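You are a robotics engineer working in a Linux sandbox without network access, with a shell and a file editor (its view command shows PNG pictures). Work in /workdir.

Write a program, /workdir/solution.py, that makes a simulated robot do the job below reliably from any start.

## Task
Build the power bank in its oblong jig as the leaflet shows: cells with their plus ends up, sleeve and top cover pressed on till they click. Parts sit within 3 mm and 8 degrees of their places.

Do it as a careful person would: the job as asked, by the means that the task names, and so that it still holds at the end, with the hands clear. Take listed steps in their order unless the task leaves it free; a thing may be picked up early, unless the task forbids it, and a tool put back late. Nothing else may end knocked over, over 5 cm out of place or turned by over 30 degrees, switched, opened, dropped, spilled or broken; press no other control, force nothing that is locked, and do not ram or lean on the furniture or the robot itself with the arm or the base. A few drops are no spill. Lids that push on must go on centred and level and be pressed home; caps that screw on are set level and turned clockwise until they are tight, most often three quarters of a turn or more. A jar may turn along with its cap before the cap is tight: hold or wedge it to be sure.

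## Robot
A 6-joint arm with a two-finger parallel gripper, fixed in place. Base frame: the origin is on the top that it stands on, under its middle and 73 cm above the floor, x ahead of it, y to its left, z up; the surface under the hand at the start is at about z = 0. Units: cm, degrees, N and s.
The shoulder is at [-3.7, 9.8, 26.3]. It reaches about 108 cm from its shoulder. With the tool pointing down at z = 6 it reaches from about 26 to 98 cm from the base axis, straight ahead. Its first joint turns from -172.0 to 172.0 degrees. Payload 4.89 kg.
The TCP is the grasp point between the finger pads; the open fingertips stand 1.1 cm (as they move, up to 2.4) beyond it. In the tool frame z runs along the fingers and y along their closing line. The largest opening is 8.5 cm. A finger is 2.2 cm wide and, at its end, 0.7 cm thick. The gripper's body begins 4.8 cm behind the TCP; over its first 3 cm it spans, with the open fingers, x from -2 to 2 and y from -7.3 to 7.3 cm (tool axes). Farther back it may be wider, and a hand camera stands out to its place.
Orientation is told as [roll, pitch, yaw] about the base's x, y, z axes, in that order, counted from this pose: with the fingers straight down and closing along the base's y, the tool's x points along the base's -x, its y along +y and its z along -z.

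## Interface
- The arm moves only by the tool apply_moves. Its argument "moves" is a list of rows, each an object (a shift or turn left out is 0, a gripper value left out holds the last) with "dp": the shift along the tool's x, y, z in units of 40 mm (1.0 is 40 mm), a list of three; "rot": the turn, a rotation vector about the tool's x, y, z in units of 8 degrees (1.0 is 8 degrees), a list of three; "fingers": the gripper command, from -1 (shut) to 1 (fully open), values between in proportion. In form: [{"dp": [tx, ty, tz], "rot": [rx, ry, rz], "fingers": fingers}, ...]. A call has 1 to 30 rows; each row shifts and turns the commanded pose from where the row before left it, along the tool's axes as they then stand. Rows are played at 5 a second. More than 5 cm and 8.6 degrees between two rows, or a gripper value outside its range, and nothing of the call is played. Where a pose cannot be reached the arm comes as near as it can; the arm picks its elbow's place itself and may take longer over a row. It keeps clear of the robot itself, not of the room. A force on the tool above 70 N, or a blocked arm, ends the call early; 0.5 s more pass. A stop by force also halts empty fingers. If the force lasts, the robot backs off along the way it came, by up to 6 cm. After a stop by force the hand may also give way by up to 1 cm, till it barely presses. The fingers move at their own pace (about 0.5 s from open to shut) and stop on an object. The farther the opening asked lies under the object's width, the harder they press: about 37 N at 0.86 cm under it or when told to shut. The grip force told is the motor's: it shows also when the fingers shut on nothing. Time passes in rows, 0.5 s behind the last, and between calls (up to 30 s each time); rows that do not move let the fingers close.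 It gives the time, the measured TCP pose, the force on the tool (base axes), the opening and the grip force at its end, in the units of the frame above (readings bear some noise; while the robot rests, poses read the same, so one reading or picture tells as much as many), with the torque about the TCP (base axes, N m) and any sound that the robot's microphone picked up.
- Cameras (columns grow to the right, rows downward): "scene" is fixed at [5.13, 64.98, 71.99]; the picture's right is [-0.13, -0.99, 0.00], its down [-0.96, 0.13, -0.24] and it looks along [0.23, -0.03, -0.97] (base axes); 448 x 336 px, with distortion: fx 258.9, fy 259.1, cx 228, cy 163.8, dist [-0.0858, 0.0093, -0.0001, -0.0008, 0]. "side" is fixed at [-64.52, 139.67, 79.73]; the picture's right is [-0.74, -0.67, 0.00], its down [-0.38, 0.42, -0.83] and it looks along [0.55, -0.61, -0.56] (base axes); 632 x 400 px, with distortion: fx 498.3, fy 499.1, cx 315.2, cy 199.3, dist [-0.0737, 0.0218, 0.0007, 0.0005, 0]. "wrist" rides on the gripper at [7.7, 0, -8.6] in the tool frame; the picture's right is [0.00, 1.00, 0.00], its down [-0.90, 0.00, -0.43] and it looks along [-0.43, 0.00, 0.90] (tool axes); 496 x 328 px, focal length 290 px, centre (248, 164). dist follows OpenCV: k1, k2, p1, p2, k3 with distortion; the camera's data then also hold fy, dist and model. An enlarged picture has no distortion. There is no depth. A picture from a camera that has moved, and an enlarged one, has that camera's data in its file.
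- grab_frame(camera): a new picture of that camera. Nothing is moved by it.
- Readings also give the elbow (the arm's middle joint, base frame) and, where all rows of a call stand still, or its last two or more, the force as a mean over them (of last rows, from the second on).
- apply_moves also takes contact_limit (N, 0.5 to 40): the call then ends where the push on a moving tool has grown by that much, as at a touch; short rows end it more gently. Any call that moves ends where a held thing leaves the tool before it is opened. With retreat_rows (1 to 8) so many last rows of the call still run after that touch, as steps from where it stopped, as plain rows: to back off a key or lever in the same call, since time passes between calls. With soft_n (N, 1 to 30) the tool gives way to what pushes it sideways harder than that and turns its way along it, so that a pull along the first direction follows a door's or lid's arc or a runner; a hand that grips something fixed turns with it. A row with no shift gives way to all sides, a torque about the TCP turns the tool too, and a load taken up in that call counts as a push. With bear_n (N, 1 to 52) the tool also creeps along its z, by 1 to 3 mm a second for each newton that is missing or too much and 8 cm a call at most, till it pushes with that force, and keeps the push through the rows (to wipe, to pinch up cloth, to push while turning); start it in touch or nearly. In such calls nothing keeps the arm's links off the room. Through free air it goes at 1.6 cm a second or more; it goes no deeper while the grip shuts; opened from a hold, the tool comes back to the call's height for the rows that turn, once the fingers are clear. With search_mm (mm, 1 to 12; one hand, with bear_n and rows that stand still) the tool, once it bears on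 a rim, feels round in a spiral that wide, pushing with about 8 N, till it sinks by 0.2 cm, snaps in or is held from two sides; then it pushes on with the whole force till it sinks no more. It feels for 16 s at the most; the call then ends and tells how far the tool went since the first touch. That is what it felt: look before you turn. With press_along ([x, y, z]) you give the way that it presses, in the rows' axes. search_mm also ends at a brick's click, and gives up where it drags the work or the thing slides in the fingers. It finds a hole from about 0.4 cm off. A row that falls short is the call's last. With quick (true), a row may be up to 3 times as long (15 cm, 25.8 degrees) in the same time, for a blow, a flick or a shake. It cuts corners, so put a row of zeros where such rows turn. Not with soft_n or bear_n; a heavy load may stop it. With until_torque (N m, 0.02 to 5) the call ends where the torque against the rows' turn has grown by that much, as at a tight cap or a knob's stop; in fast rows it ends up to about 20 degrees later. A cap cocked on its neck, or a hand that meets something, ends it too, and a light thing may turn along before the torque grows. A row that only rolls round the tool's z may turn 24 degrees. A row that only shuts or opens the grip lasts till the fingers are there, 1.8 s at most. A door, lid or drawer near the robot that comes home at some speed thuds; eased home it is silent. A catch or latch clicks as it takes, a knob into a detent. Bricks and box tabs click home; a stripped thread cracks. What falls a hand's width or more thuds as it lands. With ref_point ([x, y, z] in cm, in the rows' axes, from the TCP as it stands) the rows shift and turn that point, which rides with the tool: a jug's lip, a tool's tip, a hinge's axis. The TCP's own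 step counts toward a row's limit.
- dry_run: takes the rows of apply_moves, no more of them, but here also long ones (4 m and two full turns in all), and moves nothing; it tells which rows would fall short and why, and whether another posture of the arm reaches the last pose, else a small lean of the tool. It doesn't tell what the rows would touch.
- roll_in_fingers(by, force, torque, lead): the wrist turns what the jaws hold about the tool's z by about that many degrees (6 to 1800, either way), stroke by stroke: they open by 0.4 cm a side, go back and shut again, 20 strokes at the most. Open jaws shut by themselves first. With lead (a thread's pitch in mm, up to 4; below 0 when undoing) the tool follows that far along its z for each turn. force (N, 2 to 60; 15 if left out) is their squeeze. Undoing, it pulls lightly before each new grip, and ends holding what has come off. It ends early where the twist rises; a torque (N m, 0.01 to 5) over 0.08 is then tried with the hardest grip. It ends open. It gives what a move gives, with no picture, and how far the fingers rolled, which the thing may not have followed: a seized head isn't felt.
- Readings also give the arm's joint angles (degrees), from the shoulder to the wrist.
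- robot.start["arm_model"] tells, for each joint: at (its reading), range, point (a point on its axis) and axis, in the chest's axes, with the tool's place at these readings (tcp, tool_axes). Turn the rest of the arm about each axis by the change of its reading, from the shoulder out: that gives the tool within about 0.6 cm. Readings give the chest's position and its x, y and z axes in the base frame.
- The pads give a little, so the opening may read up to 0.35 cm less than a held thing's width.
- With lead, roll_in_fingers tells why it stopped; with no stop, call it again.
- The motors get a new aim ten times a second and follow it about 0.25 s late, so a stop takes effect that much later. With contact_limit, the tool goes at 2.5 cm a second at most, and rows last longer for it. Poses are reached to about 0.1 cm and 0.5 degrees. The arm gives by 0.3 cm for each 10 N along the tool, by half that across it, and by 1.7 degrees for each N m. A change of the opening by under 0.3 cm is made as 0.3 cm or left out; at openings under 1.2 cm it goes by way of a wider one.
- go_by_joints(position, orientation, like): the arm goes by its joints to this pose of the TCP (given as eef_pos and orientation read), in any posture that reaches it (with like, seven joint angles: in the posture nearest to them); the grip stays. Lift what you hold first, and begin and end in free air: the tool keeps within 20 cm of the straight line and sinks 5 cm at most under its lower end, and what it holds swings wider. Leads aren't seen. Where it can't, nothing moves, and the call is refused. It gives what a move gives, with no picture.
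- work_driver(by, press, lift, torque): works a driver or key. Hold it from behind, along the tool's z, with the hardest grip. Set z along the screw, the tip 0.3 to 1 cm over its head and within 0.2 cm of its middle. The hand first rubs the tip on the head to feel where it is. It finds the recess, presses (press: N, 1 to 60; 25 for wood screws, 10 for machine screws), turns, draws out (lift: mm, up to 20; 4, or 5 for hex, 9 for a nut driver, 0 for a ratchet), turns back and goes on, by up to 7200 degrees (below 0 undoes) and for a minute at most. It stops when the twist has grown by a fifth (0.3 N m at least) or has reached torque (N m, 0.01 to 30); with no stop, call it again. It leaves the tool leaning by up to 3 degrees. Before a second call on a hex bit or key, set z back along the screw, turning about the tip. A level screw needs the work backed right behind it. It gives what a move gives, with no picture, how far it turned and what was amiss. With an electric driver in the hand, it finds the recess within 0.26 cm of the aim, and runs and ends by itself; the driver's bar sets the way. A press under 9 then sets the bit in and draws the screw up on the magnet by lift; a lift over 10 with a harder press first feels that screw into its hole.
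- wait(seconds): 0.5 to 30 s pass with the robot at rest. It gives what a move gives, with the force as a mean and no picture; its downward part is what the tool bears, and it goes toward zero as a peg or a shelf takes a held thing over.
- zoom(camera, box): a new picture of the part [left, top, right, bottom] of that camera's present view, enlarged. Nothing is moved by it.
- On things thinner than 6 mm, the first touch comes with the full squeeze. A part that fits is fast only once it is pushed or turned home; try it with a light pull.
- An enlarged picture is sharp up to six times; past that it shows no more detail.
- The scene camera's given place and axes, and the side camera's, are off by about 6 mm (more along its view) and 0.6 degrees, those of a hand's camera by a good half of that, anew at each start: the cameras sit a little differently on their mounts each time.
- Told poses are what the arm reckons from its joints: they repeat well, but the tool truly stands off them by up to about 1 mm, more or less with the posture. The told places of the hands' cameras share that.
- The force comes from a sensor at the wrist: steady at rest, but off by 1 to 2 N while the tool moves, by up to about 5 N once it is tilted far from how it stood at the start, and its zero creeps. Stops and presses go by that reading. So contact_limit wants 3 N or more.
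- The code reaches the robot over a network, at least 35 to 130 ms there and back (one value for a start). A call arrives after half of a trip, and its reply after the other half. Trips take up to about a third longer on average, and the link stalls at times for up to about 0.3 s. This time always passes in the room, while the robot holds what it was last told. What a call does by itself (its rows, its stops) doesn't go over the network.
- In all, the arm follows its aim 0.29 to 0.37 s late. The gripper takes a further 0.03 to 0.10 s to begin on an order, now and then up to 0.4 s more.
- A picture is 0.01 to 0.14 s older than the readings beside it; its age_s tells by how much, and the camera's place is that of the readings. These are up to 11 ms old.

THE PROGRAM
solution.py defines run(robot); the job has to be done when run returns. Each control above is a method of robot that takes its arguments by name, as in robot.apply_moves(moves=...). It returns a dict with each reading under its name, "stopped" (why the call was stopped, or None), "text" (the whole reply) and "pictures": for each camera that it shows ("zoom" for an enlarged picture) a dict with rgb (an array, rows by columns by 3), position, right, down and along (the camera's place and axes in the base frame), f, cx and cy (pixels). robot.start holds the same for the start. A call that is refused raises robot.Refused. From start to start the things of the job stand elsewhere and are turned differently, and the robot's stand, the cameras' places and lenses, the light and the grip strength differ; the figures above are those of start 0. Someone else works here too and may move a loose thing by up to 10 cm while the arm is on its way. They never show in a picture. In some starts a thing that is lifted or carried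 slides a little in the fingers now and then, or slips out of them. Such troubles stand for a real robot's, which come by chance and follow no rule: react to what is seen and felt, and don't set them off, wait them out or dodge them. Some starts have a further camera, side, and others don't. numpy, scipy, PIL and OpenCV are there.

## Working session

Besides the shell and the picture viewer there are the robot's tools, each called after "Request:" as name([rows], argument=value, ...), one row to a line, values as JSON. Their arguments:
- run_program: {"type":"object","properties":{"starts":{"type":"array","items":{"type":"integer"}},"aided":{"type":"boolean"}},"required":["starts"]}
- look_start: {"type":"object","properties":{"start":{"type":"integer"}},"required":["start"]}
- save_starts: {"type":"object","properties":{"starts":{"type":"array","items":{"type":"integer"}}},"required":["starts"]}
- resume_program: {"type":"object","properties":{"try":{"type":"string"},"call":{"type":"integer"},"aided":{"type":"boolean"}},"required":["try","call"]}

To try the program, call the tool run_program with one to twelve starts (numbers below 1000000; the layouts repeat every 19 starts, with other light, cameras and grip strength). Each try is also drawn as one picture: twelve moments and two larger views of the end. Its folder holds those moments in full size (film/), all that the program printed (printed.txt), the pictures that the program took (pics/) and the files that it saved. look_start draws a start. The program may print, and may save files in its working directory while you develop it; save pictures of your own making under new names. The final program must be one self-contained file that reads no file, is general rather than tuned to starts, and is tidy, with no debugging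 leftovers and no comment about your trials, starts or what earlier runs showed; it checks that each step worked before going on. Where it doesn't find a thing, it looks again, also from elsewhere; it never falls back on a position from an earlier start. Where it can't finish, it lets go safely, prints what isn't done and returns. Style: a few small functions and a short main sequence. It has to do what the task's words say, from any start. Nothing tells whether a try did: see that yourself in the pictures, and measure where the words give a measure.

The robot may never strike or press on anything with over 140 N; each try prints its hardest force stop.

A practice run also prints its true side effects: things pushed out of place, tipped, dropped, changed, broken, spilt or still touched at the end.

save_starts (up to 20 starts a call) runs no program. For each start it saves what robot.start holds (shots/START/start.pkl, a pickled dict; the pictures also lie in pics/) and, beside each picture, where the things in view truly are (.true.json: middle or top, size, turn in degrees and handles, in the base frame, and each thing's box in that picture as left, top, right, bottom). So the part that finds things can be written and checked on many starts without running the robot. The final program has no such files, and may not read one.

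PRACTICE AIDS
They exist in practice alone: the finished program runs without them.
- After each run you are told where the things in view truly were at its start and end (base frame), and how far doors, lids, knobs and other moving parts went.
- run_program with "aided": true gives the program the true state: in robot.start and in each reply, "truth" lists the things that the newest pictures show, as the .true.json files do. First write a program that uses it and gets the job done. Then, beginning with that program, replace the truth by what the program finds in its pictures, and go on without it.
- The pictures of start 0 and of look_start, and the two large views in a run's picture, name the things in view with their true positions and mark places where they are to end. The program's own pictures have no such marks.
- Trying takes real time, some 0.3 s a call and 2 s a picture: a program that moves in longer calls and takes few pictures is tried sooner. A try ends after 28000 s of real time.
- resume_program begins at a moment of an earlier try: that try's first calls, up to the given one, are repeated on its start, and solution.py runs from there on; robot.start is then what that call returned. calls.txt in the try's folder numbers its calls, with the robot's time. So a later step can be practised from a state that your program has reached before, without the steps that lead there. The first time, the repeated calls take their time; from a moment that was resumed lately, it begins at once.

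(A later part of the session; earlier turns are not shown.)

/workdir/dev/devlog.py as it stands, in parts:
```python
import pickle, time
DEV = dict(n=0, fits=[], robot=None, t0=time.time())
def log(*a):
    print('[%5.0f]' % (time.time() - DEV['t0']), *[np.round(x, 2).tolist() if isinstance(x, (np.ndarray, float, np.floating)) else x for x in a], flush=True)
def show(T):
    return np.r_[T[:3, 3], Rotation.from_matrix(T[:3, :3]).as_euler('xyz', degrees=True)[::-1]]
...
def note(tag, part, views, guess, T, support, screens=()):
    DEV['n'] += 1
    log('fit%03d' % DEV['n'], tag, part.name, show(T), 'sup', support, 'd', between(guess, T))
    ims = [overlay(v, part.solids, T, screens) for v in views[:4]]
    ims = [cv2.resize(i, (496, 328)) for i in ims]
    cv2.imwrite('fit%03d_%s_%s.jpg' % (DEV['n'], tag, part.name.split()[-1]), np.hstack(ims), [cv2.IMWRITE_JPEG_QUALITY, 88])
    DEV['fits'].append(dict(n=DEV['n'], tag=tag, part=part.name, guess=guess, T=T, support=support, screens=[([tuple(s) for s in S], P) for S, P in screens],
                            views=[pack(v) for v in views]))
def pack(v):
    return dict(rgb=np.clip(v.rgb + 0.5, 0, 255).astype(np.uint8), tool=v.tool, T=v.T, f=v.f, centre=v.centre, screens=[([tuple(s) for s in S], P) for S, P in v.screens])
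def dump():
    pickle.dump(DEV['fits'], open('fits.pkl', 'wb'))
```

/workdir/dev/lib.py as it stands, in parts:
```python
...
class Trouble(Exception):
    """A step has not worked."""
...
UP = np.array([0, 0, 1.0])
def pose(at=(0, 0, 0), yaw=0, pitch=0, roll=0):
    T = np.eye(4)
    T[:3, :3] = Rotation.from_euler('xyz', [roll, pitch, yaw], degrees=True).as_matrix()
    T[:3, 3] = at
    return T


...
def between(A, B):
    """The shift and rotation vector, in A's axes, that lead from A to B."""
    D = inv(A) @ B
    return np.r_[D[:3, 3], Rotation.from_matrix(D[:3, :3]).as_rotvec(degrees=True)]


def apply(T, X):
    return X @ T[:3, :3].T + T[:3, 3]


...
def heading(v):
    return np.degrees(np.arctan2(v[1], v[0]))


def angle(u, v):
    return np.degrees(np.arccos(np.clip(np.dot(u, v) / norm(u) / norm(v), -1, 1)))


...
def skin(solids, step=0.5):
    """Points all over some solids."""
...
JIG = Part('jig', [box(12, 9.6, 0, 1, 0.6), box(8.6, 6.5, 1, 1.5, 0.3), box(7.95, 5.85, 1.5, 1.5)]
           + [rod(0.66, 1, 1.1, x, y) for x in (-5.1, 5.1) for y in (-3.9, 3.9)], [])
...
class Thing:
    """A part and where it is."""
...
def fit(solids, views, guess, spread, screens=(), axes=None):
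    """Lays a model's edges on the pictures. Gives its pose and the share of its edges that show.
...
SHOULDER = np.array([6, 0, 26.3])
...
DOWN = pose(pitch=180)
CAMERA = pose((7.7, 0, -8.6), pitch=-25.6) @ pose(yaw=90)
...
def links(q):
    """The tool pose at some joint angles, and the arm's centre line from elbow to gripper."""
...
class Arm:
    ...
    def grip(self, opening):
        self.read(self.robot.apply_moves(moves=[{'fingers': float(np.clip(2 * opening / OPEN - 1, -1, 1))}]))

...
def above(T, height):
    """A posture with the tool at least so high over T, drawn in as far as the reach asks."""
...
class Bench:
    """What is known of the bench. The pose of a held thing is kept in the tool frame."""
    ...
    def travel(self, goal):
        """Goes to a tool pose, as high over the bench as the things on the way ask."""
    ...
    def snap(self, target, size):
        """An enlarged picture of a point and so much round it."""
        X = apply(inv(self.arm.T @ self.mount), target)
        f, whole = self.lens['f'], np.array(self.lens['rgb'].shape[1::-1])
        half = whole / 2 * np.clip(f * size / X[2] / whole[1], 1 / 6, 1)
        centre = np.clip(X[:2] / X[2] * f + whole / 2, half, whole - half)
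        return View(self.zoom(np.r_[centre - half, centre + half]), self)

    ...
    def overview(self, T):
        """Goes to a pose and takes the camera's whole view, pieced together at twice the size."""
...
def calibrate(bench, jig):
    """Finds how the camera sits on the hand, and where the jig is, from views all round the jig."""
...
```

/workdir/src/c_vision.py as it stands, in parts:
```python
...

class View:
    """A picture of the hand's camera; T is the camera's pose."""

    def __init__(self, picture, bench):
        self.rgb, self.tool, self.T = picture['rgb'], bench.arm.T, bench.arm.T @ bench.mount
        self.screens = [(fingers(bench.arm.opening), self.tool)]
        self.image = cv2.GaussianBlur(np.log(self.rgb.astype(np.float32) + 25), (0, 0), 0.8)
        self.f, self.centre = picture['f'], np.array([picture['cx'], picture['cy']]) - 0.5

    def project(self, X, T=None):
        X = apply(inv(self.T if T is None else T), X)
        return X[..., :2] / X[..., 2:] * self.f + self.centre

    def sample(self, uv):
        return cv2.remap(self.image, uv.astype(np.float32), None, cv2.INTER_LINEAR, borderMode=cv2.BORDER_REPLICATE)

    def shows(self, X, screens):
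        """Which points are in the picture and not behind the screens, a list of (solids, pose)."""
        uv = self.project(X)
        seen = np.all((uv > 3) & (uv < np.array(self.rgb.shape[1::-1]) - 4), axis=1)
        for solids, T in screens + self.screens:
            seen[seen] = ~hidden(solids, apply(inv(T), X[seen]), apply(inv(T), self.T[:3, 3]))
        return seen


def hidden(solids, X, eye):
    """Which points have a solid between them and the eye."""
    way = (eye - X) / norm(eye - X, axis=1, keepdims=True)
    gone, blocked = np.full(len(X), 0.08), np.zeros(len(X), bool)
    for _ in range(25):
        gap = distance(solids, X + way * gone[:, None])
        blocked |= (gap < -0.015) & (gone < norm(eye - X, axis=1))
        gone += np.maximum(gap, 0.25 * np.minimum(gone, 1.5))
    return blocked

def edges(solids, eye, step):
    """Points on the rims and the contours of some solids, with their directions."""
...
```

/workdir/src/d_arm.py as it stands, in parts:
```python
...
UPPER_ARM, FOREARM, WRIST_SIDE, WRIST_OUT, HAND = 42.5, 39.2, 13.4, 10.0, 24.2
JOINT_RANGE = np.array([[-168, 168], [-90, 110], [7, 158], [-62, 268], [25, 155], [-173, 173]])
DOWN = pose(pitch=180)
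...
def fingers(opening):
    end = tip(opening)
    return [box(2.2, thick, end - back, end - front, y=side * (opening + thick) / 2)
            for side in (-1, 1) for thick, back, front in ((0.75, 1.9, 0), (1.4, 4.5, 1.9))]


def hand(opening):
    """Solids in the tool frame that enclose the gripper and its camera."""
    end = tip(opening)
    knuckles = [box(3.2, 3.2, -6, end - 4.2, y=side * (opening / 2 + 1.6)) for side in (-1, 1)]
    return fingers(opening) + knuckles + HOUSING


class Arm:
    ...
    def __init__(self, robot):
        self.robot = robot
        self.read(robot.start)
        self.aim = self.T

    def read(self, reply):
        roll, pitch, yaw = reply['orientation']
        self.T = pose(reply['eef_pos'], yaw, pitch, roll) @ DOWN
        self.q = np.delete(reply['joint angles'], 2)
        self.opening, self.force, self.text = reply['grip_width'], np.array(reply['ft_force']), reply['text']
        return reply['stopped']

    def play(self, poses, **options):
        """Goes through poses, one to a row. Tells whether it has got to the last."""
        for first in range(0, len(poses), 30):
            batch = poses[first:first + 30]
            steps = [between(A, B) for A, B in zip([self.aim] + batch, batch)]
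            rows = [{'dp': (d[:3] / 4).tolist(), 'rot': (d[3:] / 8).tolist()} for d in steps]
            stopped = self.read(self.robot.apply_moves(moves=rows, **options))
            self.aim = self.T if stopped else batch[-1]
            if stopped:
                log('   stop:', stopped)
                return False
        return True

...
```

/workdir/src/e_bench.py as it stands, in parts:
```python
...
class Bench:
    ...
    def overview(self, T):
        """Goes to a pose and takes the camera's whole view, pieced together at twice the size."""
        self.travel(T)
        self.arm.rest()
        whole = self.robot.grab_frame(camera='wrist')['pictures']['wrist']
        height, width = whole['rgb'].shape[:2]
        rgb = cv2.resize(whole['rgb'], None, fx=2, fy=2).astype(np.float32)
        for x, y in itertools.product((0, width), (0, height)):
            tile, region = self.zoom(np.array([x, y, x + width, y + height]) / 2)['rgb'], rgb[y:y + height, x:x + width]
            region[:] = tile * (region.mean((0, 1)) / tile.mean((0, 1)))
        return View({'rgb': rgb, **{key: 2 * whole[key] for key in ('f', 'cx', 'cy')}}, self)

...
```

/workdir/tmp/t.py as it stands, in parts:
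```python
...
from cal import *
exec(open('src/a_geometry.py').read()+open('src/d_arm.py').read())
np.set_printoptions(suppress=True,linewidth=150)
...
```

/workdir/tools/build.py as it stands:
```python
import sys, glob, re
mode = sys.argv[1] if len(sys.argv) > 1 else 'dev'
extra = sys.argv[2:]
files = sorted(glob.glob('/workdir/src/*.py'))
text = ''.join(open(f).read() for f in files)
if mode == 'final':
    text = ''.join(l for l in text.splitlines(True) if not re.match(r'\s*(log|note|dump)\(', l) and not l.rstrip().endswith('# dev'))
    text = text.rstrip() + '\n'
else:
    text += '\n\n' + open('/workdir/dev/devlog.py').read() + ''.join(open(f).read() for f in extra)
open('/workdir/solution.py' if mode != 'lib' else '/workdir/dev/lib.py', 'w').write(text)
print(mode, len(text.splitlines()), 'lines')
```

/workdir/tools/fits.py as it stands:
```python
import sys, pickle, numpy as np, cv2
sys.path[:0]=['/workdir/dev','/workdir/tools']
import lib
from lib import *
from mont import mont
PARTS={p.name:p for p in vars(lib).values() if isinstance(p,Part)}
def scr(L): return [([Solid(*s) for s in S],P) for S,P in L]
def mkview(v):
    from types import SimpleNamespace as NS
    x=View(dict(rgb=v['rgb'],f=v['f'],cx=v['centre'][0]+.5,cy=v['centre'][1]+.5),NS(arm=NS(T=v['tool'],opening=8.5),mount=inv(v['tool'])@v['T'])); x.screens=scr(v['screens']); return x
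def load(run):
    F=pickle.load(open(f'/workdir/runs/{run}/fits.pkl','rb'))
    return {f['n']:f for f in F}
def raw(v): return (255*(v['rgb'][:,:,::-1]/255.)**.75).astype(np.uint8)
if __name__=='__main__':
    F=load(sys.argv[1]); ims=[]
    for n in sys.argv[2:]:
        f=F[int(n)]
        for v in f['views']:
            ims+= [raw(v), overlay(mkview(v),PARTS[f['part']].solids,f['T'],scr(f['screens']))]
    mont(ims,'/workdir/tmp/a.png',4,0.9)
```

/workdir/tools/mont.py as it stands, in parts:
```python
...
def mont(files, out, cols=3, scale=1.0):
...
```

View /workdir/start0/pics/000_scene.png

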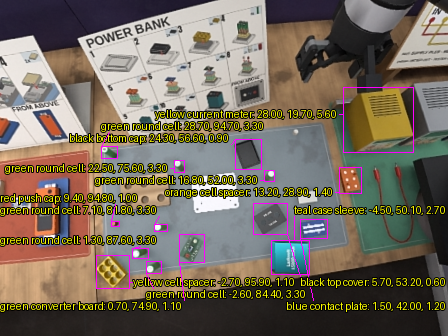

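```bash
cd /workdir && cat tools/mont.py && python3 - <<'E'
import sys,pickle,cv2,numpy as np
sys.path.insert(0,'tools')
from mont import mont
ims=[]
for s in range(19):
    d=pickle.load(open(f'shots/{s}/start.pkl','rb'))
    im=d['pictures']['scene']['rgb'][:,:,::-1].copy()
    im=cv2.resize(im,(400,300))
    cv2.putText(im,str(s),(5,20),0,.7,(0,255,255),2)
    ims.append(im)
mont(ims,'tmp/a.png',5,1.0)
E
```

```text
import sys, cv2, numpy as np
def mont(files, out, cols=3, scale=1.0):
    ims=[cv2.imread(f) if isinstance(f,str) else f for f in files]
    ims=[cv2.resize(i,None,fx=scale,fy=scale,interpolation=cv2.INTER_CUBIC if scale>1 else cv2.INTER_AREA) for i in ims]
    h=max(i.shape[0] for i in ims); w=max(i.shape[1] for i in ims)
    rows=(len(ims)+cols-1)//cols
    M=np.zeros((rows*h,cols*w,3),np.uint8)
    for k,i in enumerate(ims):
        M[k//cols*h:k//cols*h+i.shape[0],k%cols*w:k%cols*w+i.shape[1]]=i
    cv2.imwrite(out,M)
if __name__=='__main__':
    mont(sys.argv[4:],sys.argv[1],int(sys.argv[2]),float(sys.argv[3]))
```

View /workdir/tmp/a.png

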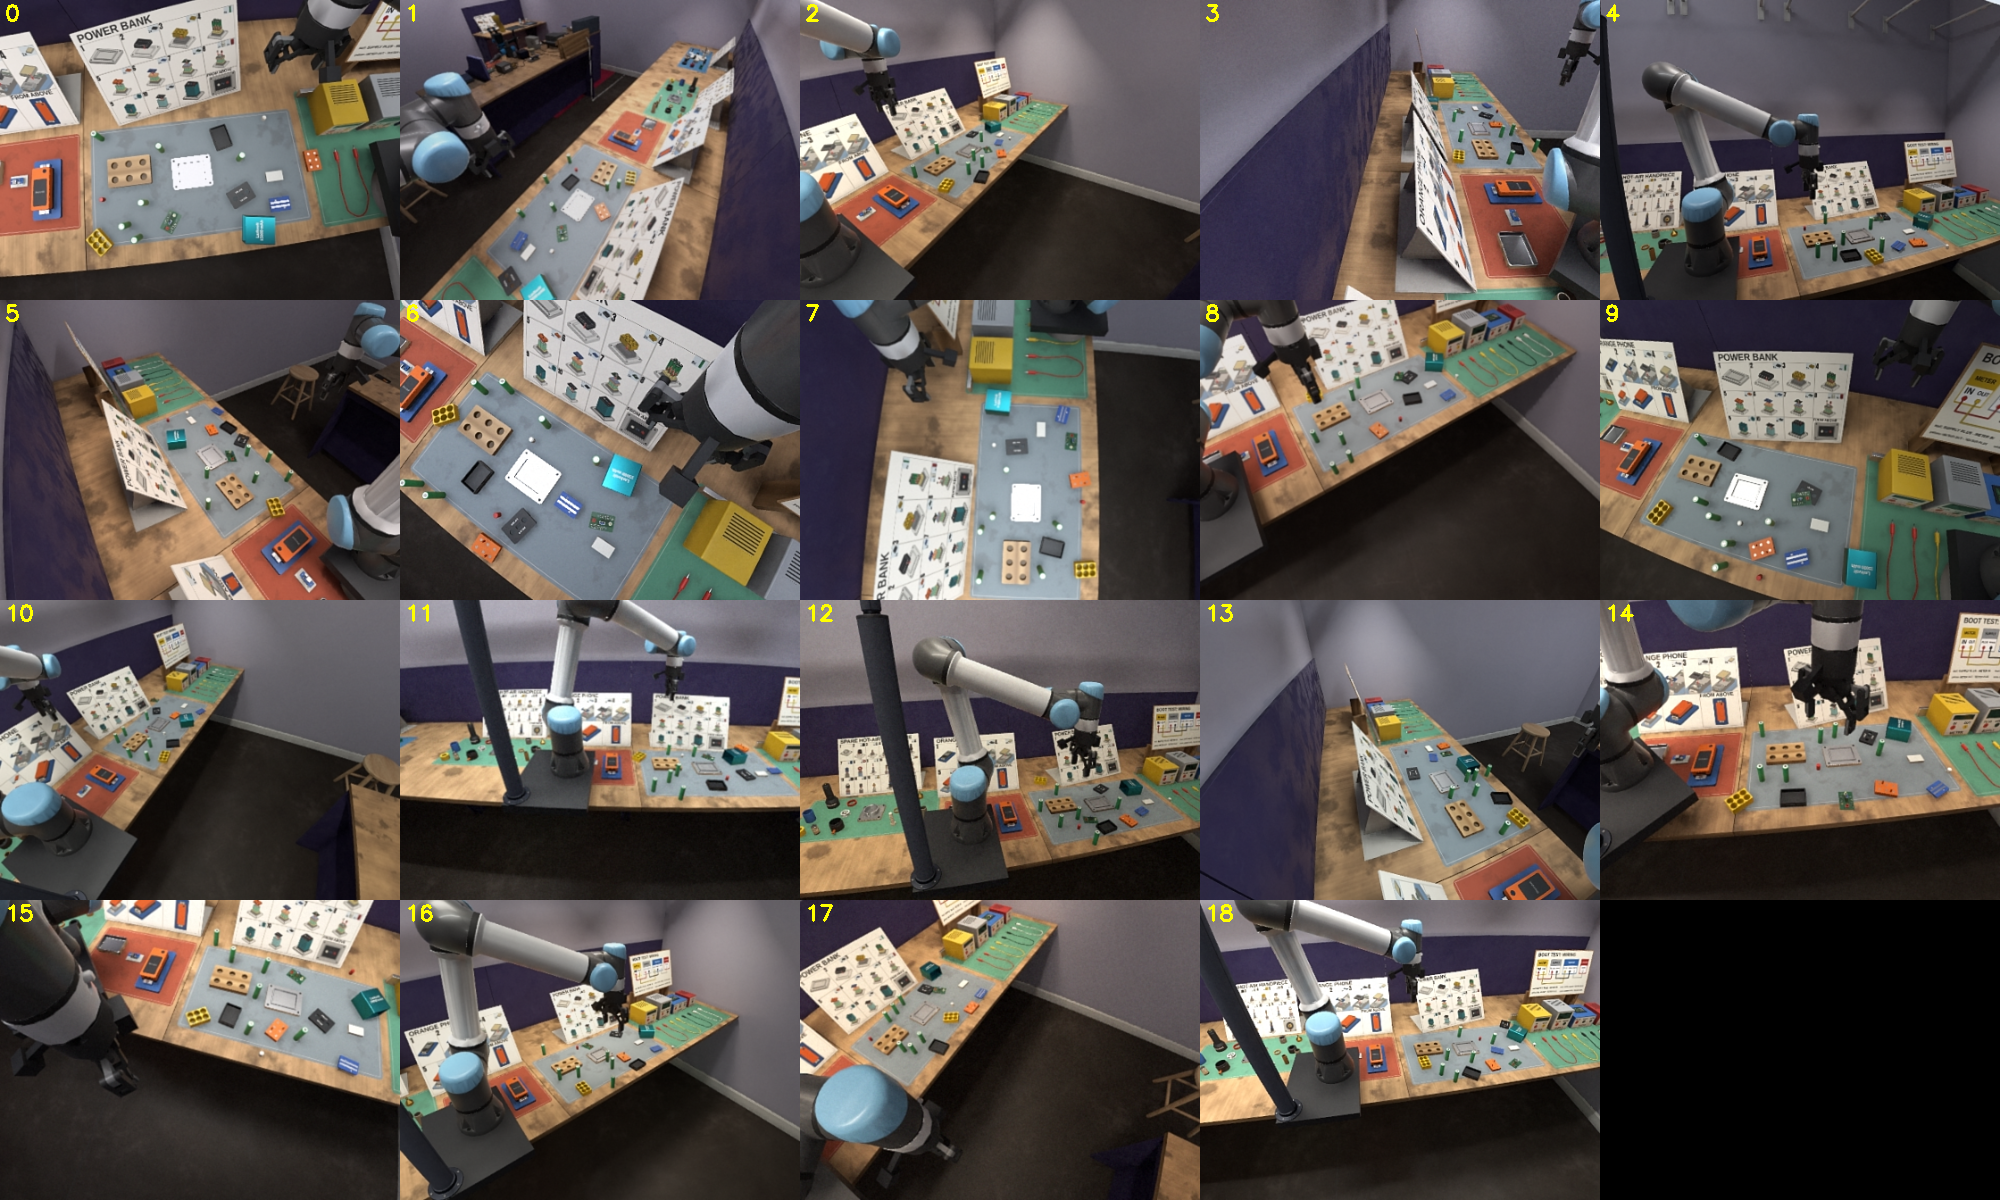

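```bash
cd /workdir && grep -rh -i "reach\|short" runs/*/printed.txt runs/*/calls.txt | cut -c1-400 | sort | uniq -c | sort -rn | head -8; head -c 1500 runs/014_start26/calls.txt; python3 - <<'E'
import pickle
d=pickle.load(open('/workdir/shots/0/start.pkl','rb'))
print({k:v for k,v in d.items() if k not in('pictures','arm_model','text','truth')})
print({k:v for k,v in d['pictures']['wrist'].items() if k!='rgb'})
import json
print([ (t['name'],t['centre'],t['size']) for t in json.load(open('/workdir/shots/0/pics/000_scene.true.json'))['things']][15:])
E
tail -5 runs/012_start12/calls.txt | cut -c1-300; nproc; free -g
```

```text
      1 out of reach, approached as far as the arm can: row 5 (row 5: the arm would meet the robot's body; short by 0.5 cm and 7.0 degrees)
      1 50 42 20 [ 53. -12. 111. 118.  84. -18.] every row is in reach
      1 44 42 20 [ 50. -21. 118. 115.  83. -21.] would fall short: row 1 (row 1: the arm would meet the robot's body; short by 2.3 cm and 56.0 degrees; no clear posture reaches the last pose from here; it does with the tool turned by [-13.0, -6.0, -4.0] degrees about the base axes)
      1 38 42 20 [ 45. -31. 123. 109.  81. -25.] would fall short: row 1 (row 1: the arm would meet the robot's body; short by 3.7 cm and 57.0 degrees; no clear posture reaches the last pose from here; it does with the tool turned by [-26.0, -12.0, -7.0] degrees about the base axes)
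      1 38 42 0 [ 51. -19. 109.  91.  90. -21.] would fall short: row 1 (row 1: the arm would meet the robot's body; short by 3.6 cm and 54.0 degrees; no clear posture reaches the last pose from here; it does with the tool turned by [-13.0, -7.0, 0.0] degrees about the base axes)
      1 32 30 0 [ 47. -26. 131. 105.  90. -25.] would fall short: row 1 (row 1: the arm would meet the robot's body; short by 15.4 cm and 55.0 degrees; no clear posture reaches the last pose from here; it does with the tool turned by [-14.0, 5.0, 0.0] degrees about the base axes)
      1 28 10 0 [ 43.  -6. 157. 151.  90. -29.] would fall short: row 1 (row 1: the arm would meet the robot's body; short by 34.8 cm and 56.0 degrees; another posture of the arm reaches the last pose)
1 2.5 s apply_moves
2 4.2 s apply_moves
3 5.3 s wait
4 5.3 s dry_run
5 5.4 s dry_run
6 5.5 s dry_run
7 5.6 s dry_run
8 5.6 s dry_run
9 5.7 s dry_run
{'stopped': None, 'time': 0.0, 'eef_pos': [29.91, 42.64, 29.99], 'orientation': [0.0, -0.1, 0.0], 'ft_force': [0.0, 0.0, 0.0], 'moment': [0.0, 0.0, 0.0], 'grip_width': 8.52, 'grip_force': 0.0, 'joint angles': [44.8, 0.8, 0.0, 111.1, 112.0, 90.0, 44.8], 'elbow': [5.9, 0.91, 68.79], 'chest position': [-0.01, 0.01, 26.3], 'chest axes': [[1.0, -0.0002, 0.0], [0.0002, 1.0, 0.0], [0.0, 0.0, 1.0]]}
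{'position': array([22.14, 42.78, 38.6 ]), 'right': array([1.e-03, 1.e+00, 8.e-04]), 'down': array([ 0.902 , -0.0013,  0.4317]), 'along': array([ 4.317e-01,  2.000e-04, -9.020e-01]), 'f': 289.7, 'cx': 248.0, 'cy': 164.0, 'age_s': 0.05}
[('yellow current meter', [28.0, 19.7, 5.6], [11.5, 13.9, 11.2])]
630 987.6 s wait
631 987.8 s zoom
632 992.0 s apply_moves
633 993.1 s wait
634 993.2 s zoom
2
               total        used        free      shared  buff/cache   available
Mem:               3           0           3           0           0           3
Swap:              0           0           0
```

```bash
cd /workdir && sed -n 1,40p tools/cal.py; ls runs/009_start12/pics | head -12; cat runs/009_start12/pics/$(ls runs/009_start12/pics | grep json | head -3 | tail -1); python3 - <<'E'
import pickle,sys,numpy as np
sys.path.insert(0,'/workdir/dev')
from lib import *
for s in range(8):
    d=pickle.load(open(f'/workdir/shots/{s}/start.pkl','rb'))
    p=d['pictures']['wrist']; r,pi,y=d['orientation']
    T=pose(d['eef_pos'],y,pi,r)@DOWN
    C=np.eye(4); C[:3]=np.c_[p['right'],p['down'],p['along'],p['position']]
    print(np.round(between(CAMERA,inv(T)@C),3), p['f'])
E
```

```text
import pickle, numpy as np, cv2
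from scipy.optimize import least_squares
from scipy.spatial.transform import Rotation as Rot
def camof(pic,d=np.zeros(6)):
    A=np.array([pic['right'],pic['down'],pic['along']]).T
    U,_,V=np.linalg.svd(A); A=U@V
    return pic['position']+A@d[:3], A@Rot.from_rotvec(d[3:],degrees=True).as_matrix()
def proj(pic,X,d=np.zeros(6)):
    c,A=camof(pic,d); q=(np.asarray(X)-c)@A
    return q[...,:2]/q[...,2:]*pic['f']+[pic['cx'],pic['cy']]
def back(pic,uv,z,d=np.zeros(6)):
    c,A=camof(pic,d); uv=np.asarray(uv,float)
    r=np.concatenate([(uv-[pic['cx'],pic['cy']])/pic['f'],np.ones(uv.shape[:-1]+(1,))],-1)@A.T
    return c+r*((z-c[2])/r[...,2:])
def screws(pic):
    g=cv2.GaussianBlur(pic['rgb'].astype(np.float32).mean(2),(0,0),0.7)
    bg=cv2.morphologyEx(g,cv2.MORPH_CLOSE,cv2.getStructuringElement(cv2.MORPH_ELLIPSE,(27,27)))
    m=(g<0.55*bg).astype(np.uint8); n,l,st,ce=cv2.connectedComponentsWithStats(m); out=[]
    for i in range(1,n):
        x,y,w,h,a=st[i]
        if 60<a<400 and a>0.68*w*h and 0.6<w/h<1.6 and x>2 and y>2 and x+w<493 and y+h<325:
            mm=cv2.dilate((l==i).astype(np.uint8),np.ones((5,5)))>0
            lo=np.median(g[l==i]); hi=np.median(bg[l==i]); wt=np.clip((0.9*hi-g)/(0.9*hi-1.3*lo),0,1)*mm
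            yy,xx=np.mgrid[:g.shape[0],:g.shape[1]]; out.append([(wt*xx).sum()/wt.sum()+.5,(wt*yy).sum()/wt.sum()+.5])
    return np.array(out)
def calib(L,c0,verbose=True):
    obs=[]
    for e in L:
        if e['tag']!='jig': continue
        for uv in screws(e['pic']):
            X=back(e['pic'],uv,1.0); r=X[:2]-c0
            if 5<np.hypot(*r)<7.8: obs.append((e['pic'],uv,int(r[0]>0)*2+int(r[1]>0),X))
    X0=np.array([np.median([o[3] for o in obs if o[2]==k],0) for k in range(4)])
    def res(x): return np.concatenate([(proj(p,x[6:].reshape(4,3)[k],x[:6])-uv)/p['f']*np.linalg.norm(p['position']-X0[k]) for p,uv,k,_ in obs])
    s=least_squares(res,np.r_[np.zeros(6),X0.ravel()],loss='soft_l1',f_scale=0.02)
    if verbose:
        print(len(obs),np.round(s.x[:6],3),'rms',s.fun.std(),'sd',np.round(np.sqrt(np.diag(np.linalg.inv(s.jac.T@s.jac)))*s.fun.std(),3)[:9]); print(np.round(s.x[6:].reshape(4,3),3))
    return s.x[:6],s.x[6:].reshape(4,3),s
if __name__=='__main__':
    L=pickle.load(open('runs/006_start12/log.pkl','rb'))
000_scene.json
000_scene.png
000_side.json
000_side.png
000_wrist.json
000_wrist.png
004_zoom.json
004_zoom.png
007_zoom.json
007_zoom.png
011_zoom.json
011_zoom.png
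{"position": [38.6, 1.52, 39.21], "right": [0.0009, 1.0, -0.0002], "down": [0.902, -0.0007, 0.4316], "along": [0.4316, -0.0006, -0.902], "f": 289.7, "cx": 248.0, "cy": 164.0, "age_s": 0.02}[ 0.14  -0.039 -0.045  0.124  0.014  0.073] 289.7
[-0.08   0.113  0.043  0.155  0.117 -0.104] 289.7
[-0.05  -0.073 -0.057  0.111 -0.04   0.069] 289.7
[ 0.09   0.116 -0.011  0.139  0.078 -0.055] 289.7
[ 0.08   0.091  0.029  0.132 -0.082  0.033] 289.7
[0.067 0.121 0.025 0.17  0.058 0.006] 289.7
[ 0.095  0.009 -0.018  0.114 -0.083 -0.003] 289.7
[-0.083  0.021  0.014  0.045  0.027 -0.048] 289.7
```

```bash
cd /workdir && python3 - <<'E'
import re
p='src/c_vision.py'; s=open(p).read()
old=s[s.index('class View:'):s.index('    def project(')]
new='''class View:
    """A picture of the hand's camera."""

    def __init__(self, picture, bench):
        self.bench, self.tool, self.opening = bench, bench.arm.T, bench.arm.opening
        self.given = np.eye(4); self.given[:3] = np.c_[picture['right'], picture['down'], picture['along'], picture['position']]  # dev
        self.rgb, self.f, self.centre = picture['rgb'], picture['f'], np.array([picture['cx'], picture['cy']]) - 0.5
        self.image = cv2.GaussianBlur(np.log(self.rgb.astype(np.float32) + 25), (0, 0), 0.8)

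    @property
    def T(self):
        return self.tool @ self.bench.mount

'''
s=s.replace(old,new)
s=s.replace("for solids, T in screens + self.screens:","for solids, T in screens + [(fingers(self.opening), self.tool)]:")
s=s.replace('''        return seen


def hidden''','''        return seen

    def clear(self):
        """1 where the picture is not covered by the gripper, else 0."""
        mask = np.ones(self.rgb.shape[:2], np.float32)
        for solid in hand(self.opening)[:-2]:
            uv = self.project(apply(self.tool, skin([solid._replace(low=max(solid.low, -7.5))])))
            cv2.fillConvexPoly(mask, cv2.convexHull(uv.clip(-9000, 9000).astype(np.int32)), 0)
        return cv2.erode(mask, np.ones((13, 13)))


def hidden''')
open(p,'w').write(s)

p='src/d_arm.py'; s=open(p).read()
s=s.replace("[-90, 110], [7, 158]","[-14, 110], [7, 160]")
s=s.replace("""        return reply['stopped']
""","""        self.snapped |= 'snap' in self.text or 'click' in self.text
        return reply['stopped'] or 'out of reach' in self.text
""")
s=s.replace("self.robot = robot\n        self.read","self.robot, self.snapped = robot, False\n        self.read")
s=s.replace("log('   stop:', stopped)","log('   stop:', stopped, self.text.split('chest axes')[1].split('\\n')[1:] if stopped is True else '')")
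open(p,'w').write(s)

p='src/e_bench.py'; s=open(p).read()
s=s.replace("""            region[:] = tile * (region.mean((0, 1)) / tile.mean((0, 1)))
        return View({'rgb': rgb, **{key: 2 * whole[key] for key in ('f', 'cx', 'cy')}}, self)""",
"""            tile = tile.astype(np.float32) + 25
            region[:] = tile * cv2.GaussianBlur(region + 25, (0, 0), 6) / cv2.GaussianBlur(tile, (0, 0), 6) - 25
        return View({**whole, 'rgb': rgb, **{key: 2 * whole[key] for key in ('f', 'cx', 'cy')}}, self)""")
open(p,'w').write(s)

p='dev/devlog.py'; s=open(p).read()
s=s.replace("screens=[([tuple(s) for s in S], P) for S, P in v.screens])\ndef dump","opening=v.opening, given=v.given)\ndef dump")
open(p,'w').write(s)

p='tools/fits.py'; s=open(p).read()
old=s[s.index('def mkview'):s.index('def load')]
new='''def mkview(v, bench=None):
    from types import SimpleNamespace as NS
    b=bench or NS(mount=inv(v['tool'])@v['T']); b.arm=NS(T=v['tool'],opening=v.get('opening',8.5)); G=v.get('given',v['T'])
    return View(dict(rgb=v['rgb'],f=v['f'],cx=v['centre'][0]+.5,cy=v['centre'][1]+.5,right=G[:3,0],down=G[:3,1],along=G[:3,2],position=G[:3,3]),b)
'''
s=s.replace(old,new); open(p,'w').write(s)
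E
cat > src/f_finding.py <<'E'
# ------------------------------------------------------------------ finding things

class Chart:
    """The edges that some views show, laid out on level planes round a point."""

    def __init__(self, views, centre, reach, step):
        self.views, self.step, self.layers = [(view, view.clear()) for view in views], step, {}
        self.grid = np.moveaxis(np.mgrid[-reach:reach:step, -reach:reach:step], 0, 2) + centre[:2]

    def layer(self, z):
        """At each place the strength and twice the direction of the edge there, as a complex number."""
        if z not in self.layers:
            X, total, count = np.dstack([self.grid, np.full(self.grid.shape[:2], z)]), 0, 0.3
            for view, clear in self.views:
                uv = view.project(X).astype(np.float32)
                image, valid = view.sample(uv), cv2.remap(clear, uv, None, cv2.INTER_NEAREST)
                slope = cv2.Sobel(image, -1, 0, 1) + 1j * cv2.Sobel(image, -1, 1, 0)
                edge = (slope ** 2).sum(2)
                total, count = total + valid * edge / (abs(edge) + 0.3), count + valid
            self.layers[z] = np.pad((total / count).astype(np.complex64), 60)
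        return self.layers[z]

    def match(self, part, attitude):
        """For each place how well the part's edges fit there, and at which yaw they fit best."""
        eye = apply(inv(attitude), 1000 * UP)
        X, D = edges(part.solids, eye, 0.6)
        keep = ~hidden(part.solids, X, eye) & (abs(D @ attitude[2, :3]) < 0.5)
        X, D = apply(attitude, X[keep]), D[keep] @ attitude[:3, :3].T
        size, best, yaws = len(self.grid), -1, 0
        for yaw in range(0, 180 if np.ptp(X[:, :2], axis=0).max() > 1.85 else 1, 5):
            turn, score = np.exp(1j * np.radians(yaw)), 0
            for x, d, z in zip(X @ [1, 1j, 0] * turn / self.step, D @ [1, 1j, 0] * turn, X[:, 2]):
                row, column = 60 + round(x.real), 60 + round(x.imag)
                score -= (self.layer(round(z * 5) / 5)[row:row + size, column:column + size] * complex(d).conjugate() ** 2).real
            best, yaws = np.maximum(best, score / len(X)), np.where(score / len(X) > best, yaw, yaws)
        return best, yaws

    def candidates(self, part, attitude, count):
        score, yaws = self.match(part, attitude)
        tops = np.argwhere(score == cv2.dilate(score, np.ones((9, 9))))
        tops = sorted(map(tuple, tops), key=lambda at: -score[at])[:count]
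        return [(score[at], pose((*self.grid[at], 0), yaws[at]) @ attitude) for at in tops]


E
python3 tools/build.py lib && cat > tmp/t1.py <<'E'
import sys,time,glob
sys.path[:0]=['/workdir/tools']
from fits import *
for f in sorted(glob.glob('/workdir/runs/013_*/scan.pkl')):
    d=pickle.load(open(f,'rb'))
    for k,v in enumerate(d['views']):
        V=mkview(v); t=time.time()
        c=Chart([V],V.T[:3,3],75,0.3).candidates(JIG,np.eye(4),3)
        print(f[-12:-9],k,[(round(float(s),2),np.round(show(T)[[0,1,3]]).tolist()) for s,T in c],round(time.time()-t,1))
E
python3 tmp/t1.py
```

```text
lib 765 lines
t20 0 [(0.49, [14.0, 72.0, 90.0]), (0.21, [16.0, 93.0, 95.0]), (0.2, [5.0, 79.0, 80.0])] 7.6
t20 1 [(0.26, [-64.0, 12.0, 90.0]), (0.26, [-81.0, 12.0, 90.0]), (0.25, [-64.0, 11.0, 85.0])] 7.5
t20 2 [(0.52, [14.0, 72.0, 90.0]), (0.21, [-7.0, 91.0, 90.0]), (0.21, [16.0, 90.0, 95.0])] 8.0
t22 0 [(0.52, [65.0, -45.0, 135.0]), (0.27, [53.0, -29.0, 135.0]), (0.23, [99.0, -46.0, 145.0])] 7.2
t22 1 [(0.21, [69.0, 27.0, 130.0]), (0.19, [58.0, 38.0, 140.0]), (0.17, [50.0, 45.0, 150.0])] 7.8
t22 2 [(0.42, [65.0, -45.0, 135.0]), (0.25, [53.0, -29.0, 135.0]), (0.25, [68.0, -61.0, 10.0])] 8.7
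t23 0 [(0.49, [68.0, 15.0, 0.0]), (0.2, [50.0, 18.0, 0.0]), (0.2, [92.0, 43.0, 70.0])] 6.8
t23 1 [(0.47, [67.0, 15.0, 0.0]), (0.24, [80.0, 68.0, 35.0]), (0.22, [78.0, 15.0, 0.0])] 7.1
t23 2 [(0.25, [77.0, -79.0, 130.0]), (0.23, [74.0, -75.0, 125.0]), (0.23, [70.0, -75.0, 0.0])] 7.2
t24 0 [(0.24, [80.0, -79.0, 125.0]), (0.24, [72.0, -74.0, 0.0]), (0.23, [75.0, -84.0, 135.0])] 6.9
t24 1 [(0.45, [68.0, 14.0, 0.0]), (0.26, [88.0, 27.0, 155.0]), (0.25, [88.0, 26.0, 65.0])] 7.5
t24 2 [(0.24, [62.0, -79.0, 0.0]), (0.23, [62.0, -73.0, 135.0]), (0.22, [66.0, -77.0, 135.0])] 7.4
t27 0 [(0.52, [68.0, 15.0, 0.0]), (0.24, [51.0, 17.0, 0.0]), (0.23, [81.0, 7.0, 160.0])] 7.2
t27 1 [(0.4, [68.0, 15.0, 0.0]), (0.23, [68.0, 23.0, 0.0]), (0.22, [84.0, 59.0, 35.0])] 7.6
t27 2 [(0.23, [80.0, -79.0, 125.0]), (0.22, [72.0, -74.0, 0.0]), (0.22, [75.0, -83.0, 135.0])] 7.3
t29 0 [(0.24, [76.0, -74.0, 0.0]), (0.22, [68.0, -72.0, 135.0]), (0.21, [82.0, -76.0, 130.0])] 7.4
t29 1 [(0.51, [78.0, 14.0, 0.0]), (0.26, [58.0, 17.0, 0.0]), (0.23, [91.0, -2.0, 40.0])] 7.6
t29 2 [(0.2, [66.0, -73.0, 135.0]), (0.19, [68.0, -79.0, 95.0]), (0.19, [64.0, -71.0, 135.0])] 7.6
t30 0 [(0.5, [67.0, 14.0, 0.0]), (0.3, [64.0, 72.0, 135.0]), (0.24, [50.0, 17.0, 0.0])] 7.6
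t30 1 [(0.21, [72.0, 61.0, 35.0]), (0.18, [7.0, 79.0, 0.0]), (0.18, [80.0, 76.0, 65.0])] 7.3
t30 2 [(0.25, [66.0, 1.0, 175.0]), (0.21, [75.0, -70.0, 125.0]), (0.2, [80.0, -78.0, 125.0])] 7.2
```

```bash
cd /workdir && cat > src/f_finding.py <<'E'
# ------------------------------------------------------------------ finding things

class Chart:
    """The edges that some views show, laid out on level planes round a point."""

    def __init__(self, views, centre, reach, step):
        self.views, self.step, self.layers = [(view, view.clear()) for view in views], step, {}
        self.grid = np.moveaxis(np.mgrid[-reach:reach:step, -reach:reach:step], 0, 2) + centre[:2]

    def layer(self, z):
        """The edge at each place, as the two parts of a complex number with twice its angle."""
        if z not in self.layers:
            X, total, count = np.dstack([self.grid, np.full(self.grid.shape[:2], z)]), 0, 0.3
            for view, clear in self.views:
                uv = view.project(X).astype(np.float32)
                image, valid = view.sample(uv), cv2.remap(clear, uv, None, cv2.INTER_NEAREST)
                edge = ((cv2.Sobel(image, -1, 1, 0) - 1j * cv2.Sobel(image, -1, 0, 1)) ** 2).sum(2)
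                total, count = total + valid * edge / (abs(edge) + 0.3), count + valid
            self.layers[z] = [np.pad(part / count, 60).astype(np.float32) for part in (total.real, total.imag)]
        return self.layers[z]

    def match(self, part, attitude, yaws):
        """For each place how well the part's edges fit there, and at which yaw they fit best."""
        eye = apply(inv(attitude), 1000 * UP)
        X, D = edges(part.solids, eye, 0.6)
        keep = ~hidden(part.solids, X, eye) & (abs(D @ attitude[2, :3]) < 0.5)
        X, D = apply(attitude, X[keep]), D[keep] @ attitude[:3, :3].T
        size, best, best_yaw = len(self.grid), -1, 0
        for yaw in yaws:
            turn, score = np.exp(1j * np.radians(yaw)), np.zeros((size, size), np.float32)
            for at, edge, z in zip(X @ [1, 1j, 0] * turn / self.step, (D @ [1, 1j, 0] * turn) ** 2 / len(X), X[:, 2]):
                row, column = 60 + round(at.real), 60 + round(at.imag)
                for plane, weight in zip(self.layer(round(z * 5) / 5), (edge.real, edge.imag)):
                    cv2.scaleAdd(plane[row:row + size, column:column + size], weight, score, score)
            best, best_yaw = np.maximum(best, score), np.where(score > best, yaw, best_yaw)
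        return best, best_yaw

    def candidates(self, part, attitude, yaws, count):
        score, yaw = self.match(part, attitude, yaws)
        tops = np.argwhere((score == cv2.dilate(score, np.ones((9, 9)))) & (score > 0.1))
        tops = sorted(map(tuple, tops), key=lambda at: -score[at])[:count]
        return [(score[at], pose((*self.grid[at], 0), yaw[at]) @ attitude) for at in tops]


def find_jig(bench):
    """Rises and looks all round for the jig, from one place after another."""
    bench.arm.grip(0)
    high = above(bench.arm.T, 46)
    bench.travel(links(high)[0])
    for swing, turn in itertools.product((0, -15, 15), (0, -55, -110, -165, 55, 110)):
        view = bench.overview(links(np.r_[high[0] + swing, high[1:5], turn])[0])
        DEV['scan'].append(pack(view))  # dev
        for score, guess in Chart([view], view.T[:3, 3], 75, 0.3).candidates(JIG, np.eye(4), range(0, 180, 5), 1):
            log('scan', swing, turn, score, show(guess))
            if score > 0.3:
                close = bench.snap(guess[:3, 3], 18)
                T, support = fit(JIG.solids, [close], guess, (0.5, 0.5, 0, 0, 0, 3))
                note('jig', JIG, [close], guess, T, support)
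                if support > 0.6:
                    return Thing(JIG, T)
    raise Trouble('the jig is not to be seen')


def survey(bench, centre):
    """Pairs of views in four directions from high over a point."""
    facing, pairs = heading(centre - SHOULDER), []
    for turn in (-135, -45, 45, 135):
        T = links(above(pose(centre, facing + turn, -12) @ DOWN, 44))[0]
        pairs.append([bench.overview(T @ pose((0, aside, 0))) for aside in (-4, 4)])
    return pairs


E
sed -i "s/DEV = dict(n=0,/DEV = dict(scan=[], n=0,/" dev/devlog.py
cat > dev/exp6.py <<'E'
def run(robot):
    bench = Bench(robot); out = dict(truth=robot.start.get('truth'), scan=DEV['scan'])
    try:
        jig = find_jig(bench); bench.stack.append(jig); out['jig0'] = jig.T
        out['pairs'] = [[pack(v) for v in p] for p in survey(bench, jig.T[:3, 3])]
        ring = apply(jig.T, np.array([[x, s * (19 + 0.4 * z), z] for x in range(-30, 31, 2) for z in range(0, 27, 2) for s in (-1, 1)], float))
        bench.furniture = ring[:0]
        wall = [s for s in (0, 1)]
        cross = np.cross(jig.T[:3, 3] - SHOULDER, ring - jig.T[:3, 3])[:, 2]
        back = -1 if 60 < heading(jig.T[:3, 3] - SHOULDER) < 120 else 1
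        bench.furniture = ring[cross * back > 0]
        calibrate(bench, jig); out['jig'] = jig.T; out['mount'] = bench.mount
    finally:
        pickle.dump(out, open('survey.pkl', 'wb')); dump()
E
python3 tools/build.py lib; sed -i 's/np.eye(4),3)/np.eye(4),range(0,180,5),3)/' tmp/t1.py; timeout 20 python3 tmp/t1.py | head -5; python3 tools/build.py dev dev/exp6.py
```

```text
lib 793 lines
dev 807 lines
```

```bash
cd /workdir && timeout 20 python3 -u tmp/t1.py | head -5
```

```text
t20 0 [(0.49, [14.0, 72.0, 90.0]), (0.21, [16.0, 93.0, 95.0]), (0.2, [5.0, 79.0, 80.0])] 2.1
t20 1 [(0.26, [-64.0, 12.0, 90.0]), (0.26, [-81.0, 12.0, 90.0]), (0.25, [-64.0, 11.0, 85.0])] 2.0
t20 2 [(0.52, [14.0, 72.0, 90.0]), (0.21, [-7.0, 91.0, 90.0]), (0.21, [16.0, 90.0, 95.0])] 2.0
t22 0 [(0.52, [65.0, -45.0, 135.0]), (0.27, [53.0, -29.0, 135.0]), (0.23, [99.0, -46.0, 145.0])] 2.0
t22 1 [(0.21, [69.0, 27.0, 130.0]), (0.19, [58.0, 38.0, 140.0]), (0.17, [50.0, 45.0, 150.0])] 2.0Traceback (most recent call last):
  File "/workdir/tmp/t1.py", line 9, in <module>
    print(f[-12:-9],k,[(round(float(s),2),np.round(show(T)[[0,1,3]]).tolist()) for s,T in c],round(time.time()-t,1))
    ~~~~~^^^^^^^^^^^^^^^^^^^^^^^^^^^^^^^^^^^^^^^^^^^^^^^^^^^^^^^^^^^^^^^^^^^^^^^^^^^^^^^^^^^^^^^^^^^^^^^^^^^^^^^^^^^
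BrokenPipeError: [Errno 32] Broken pipe
```

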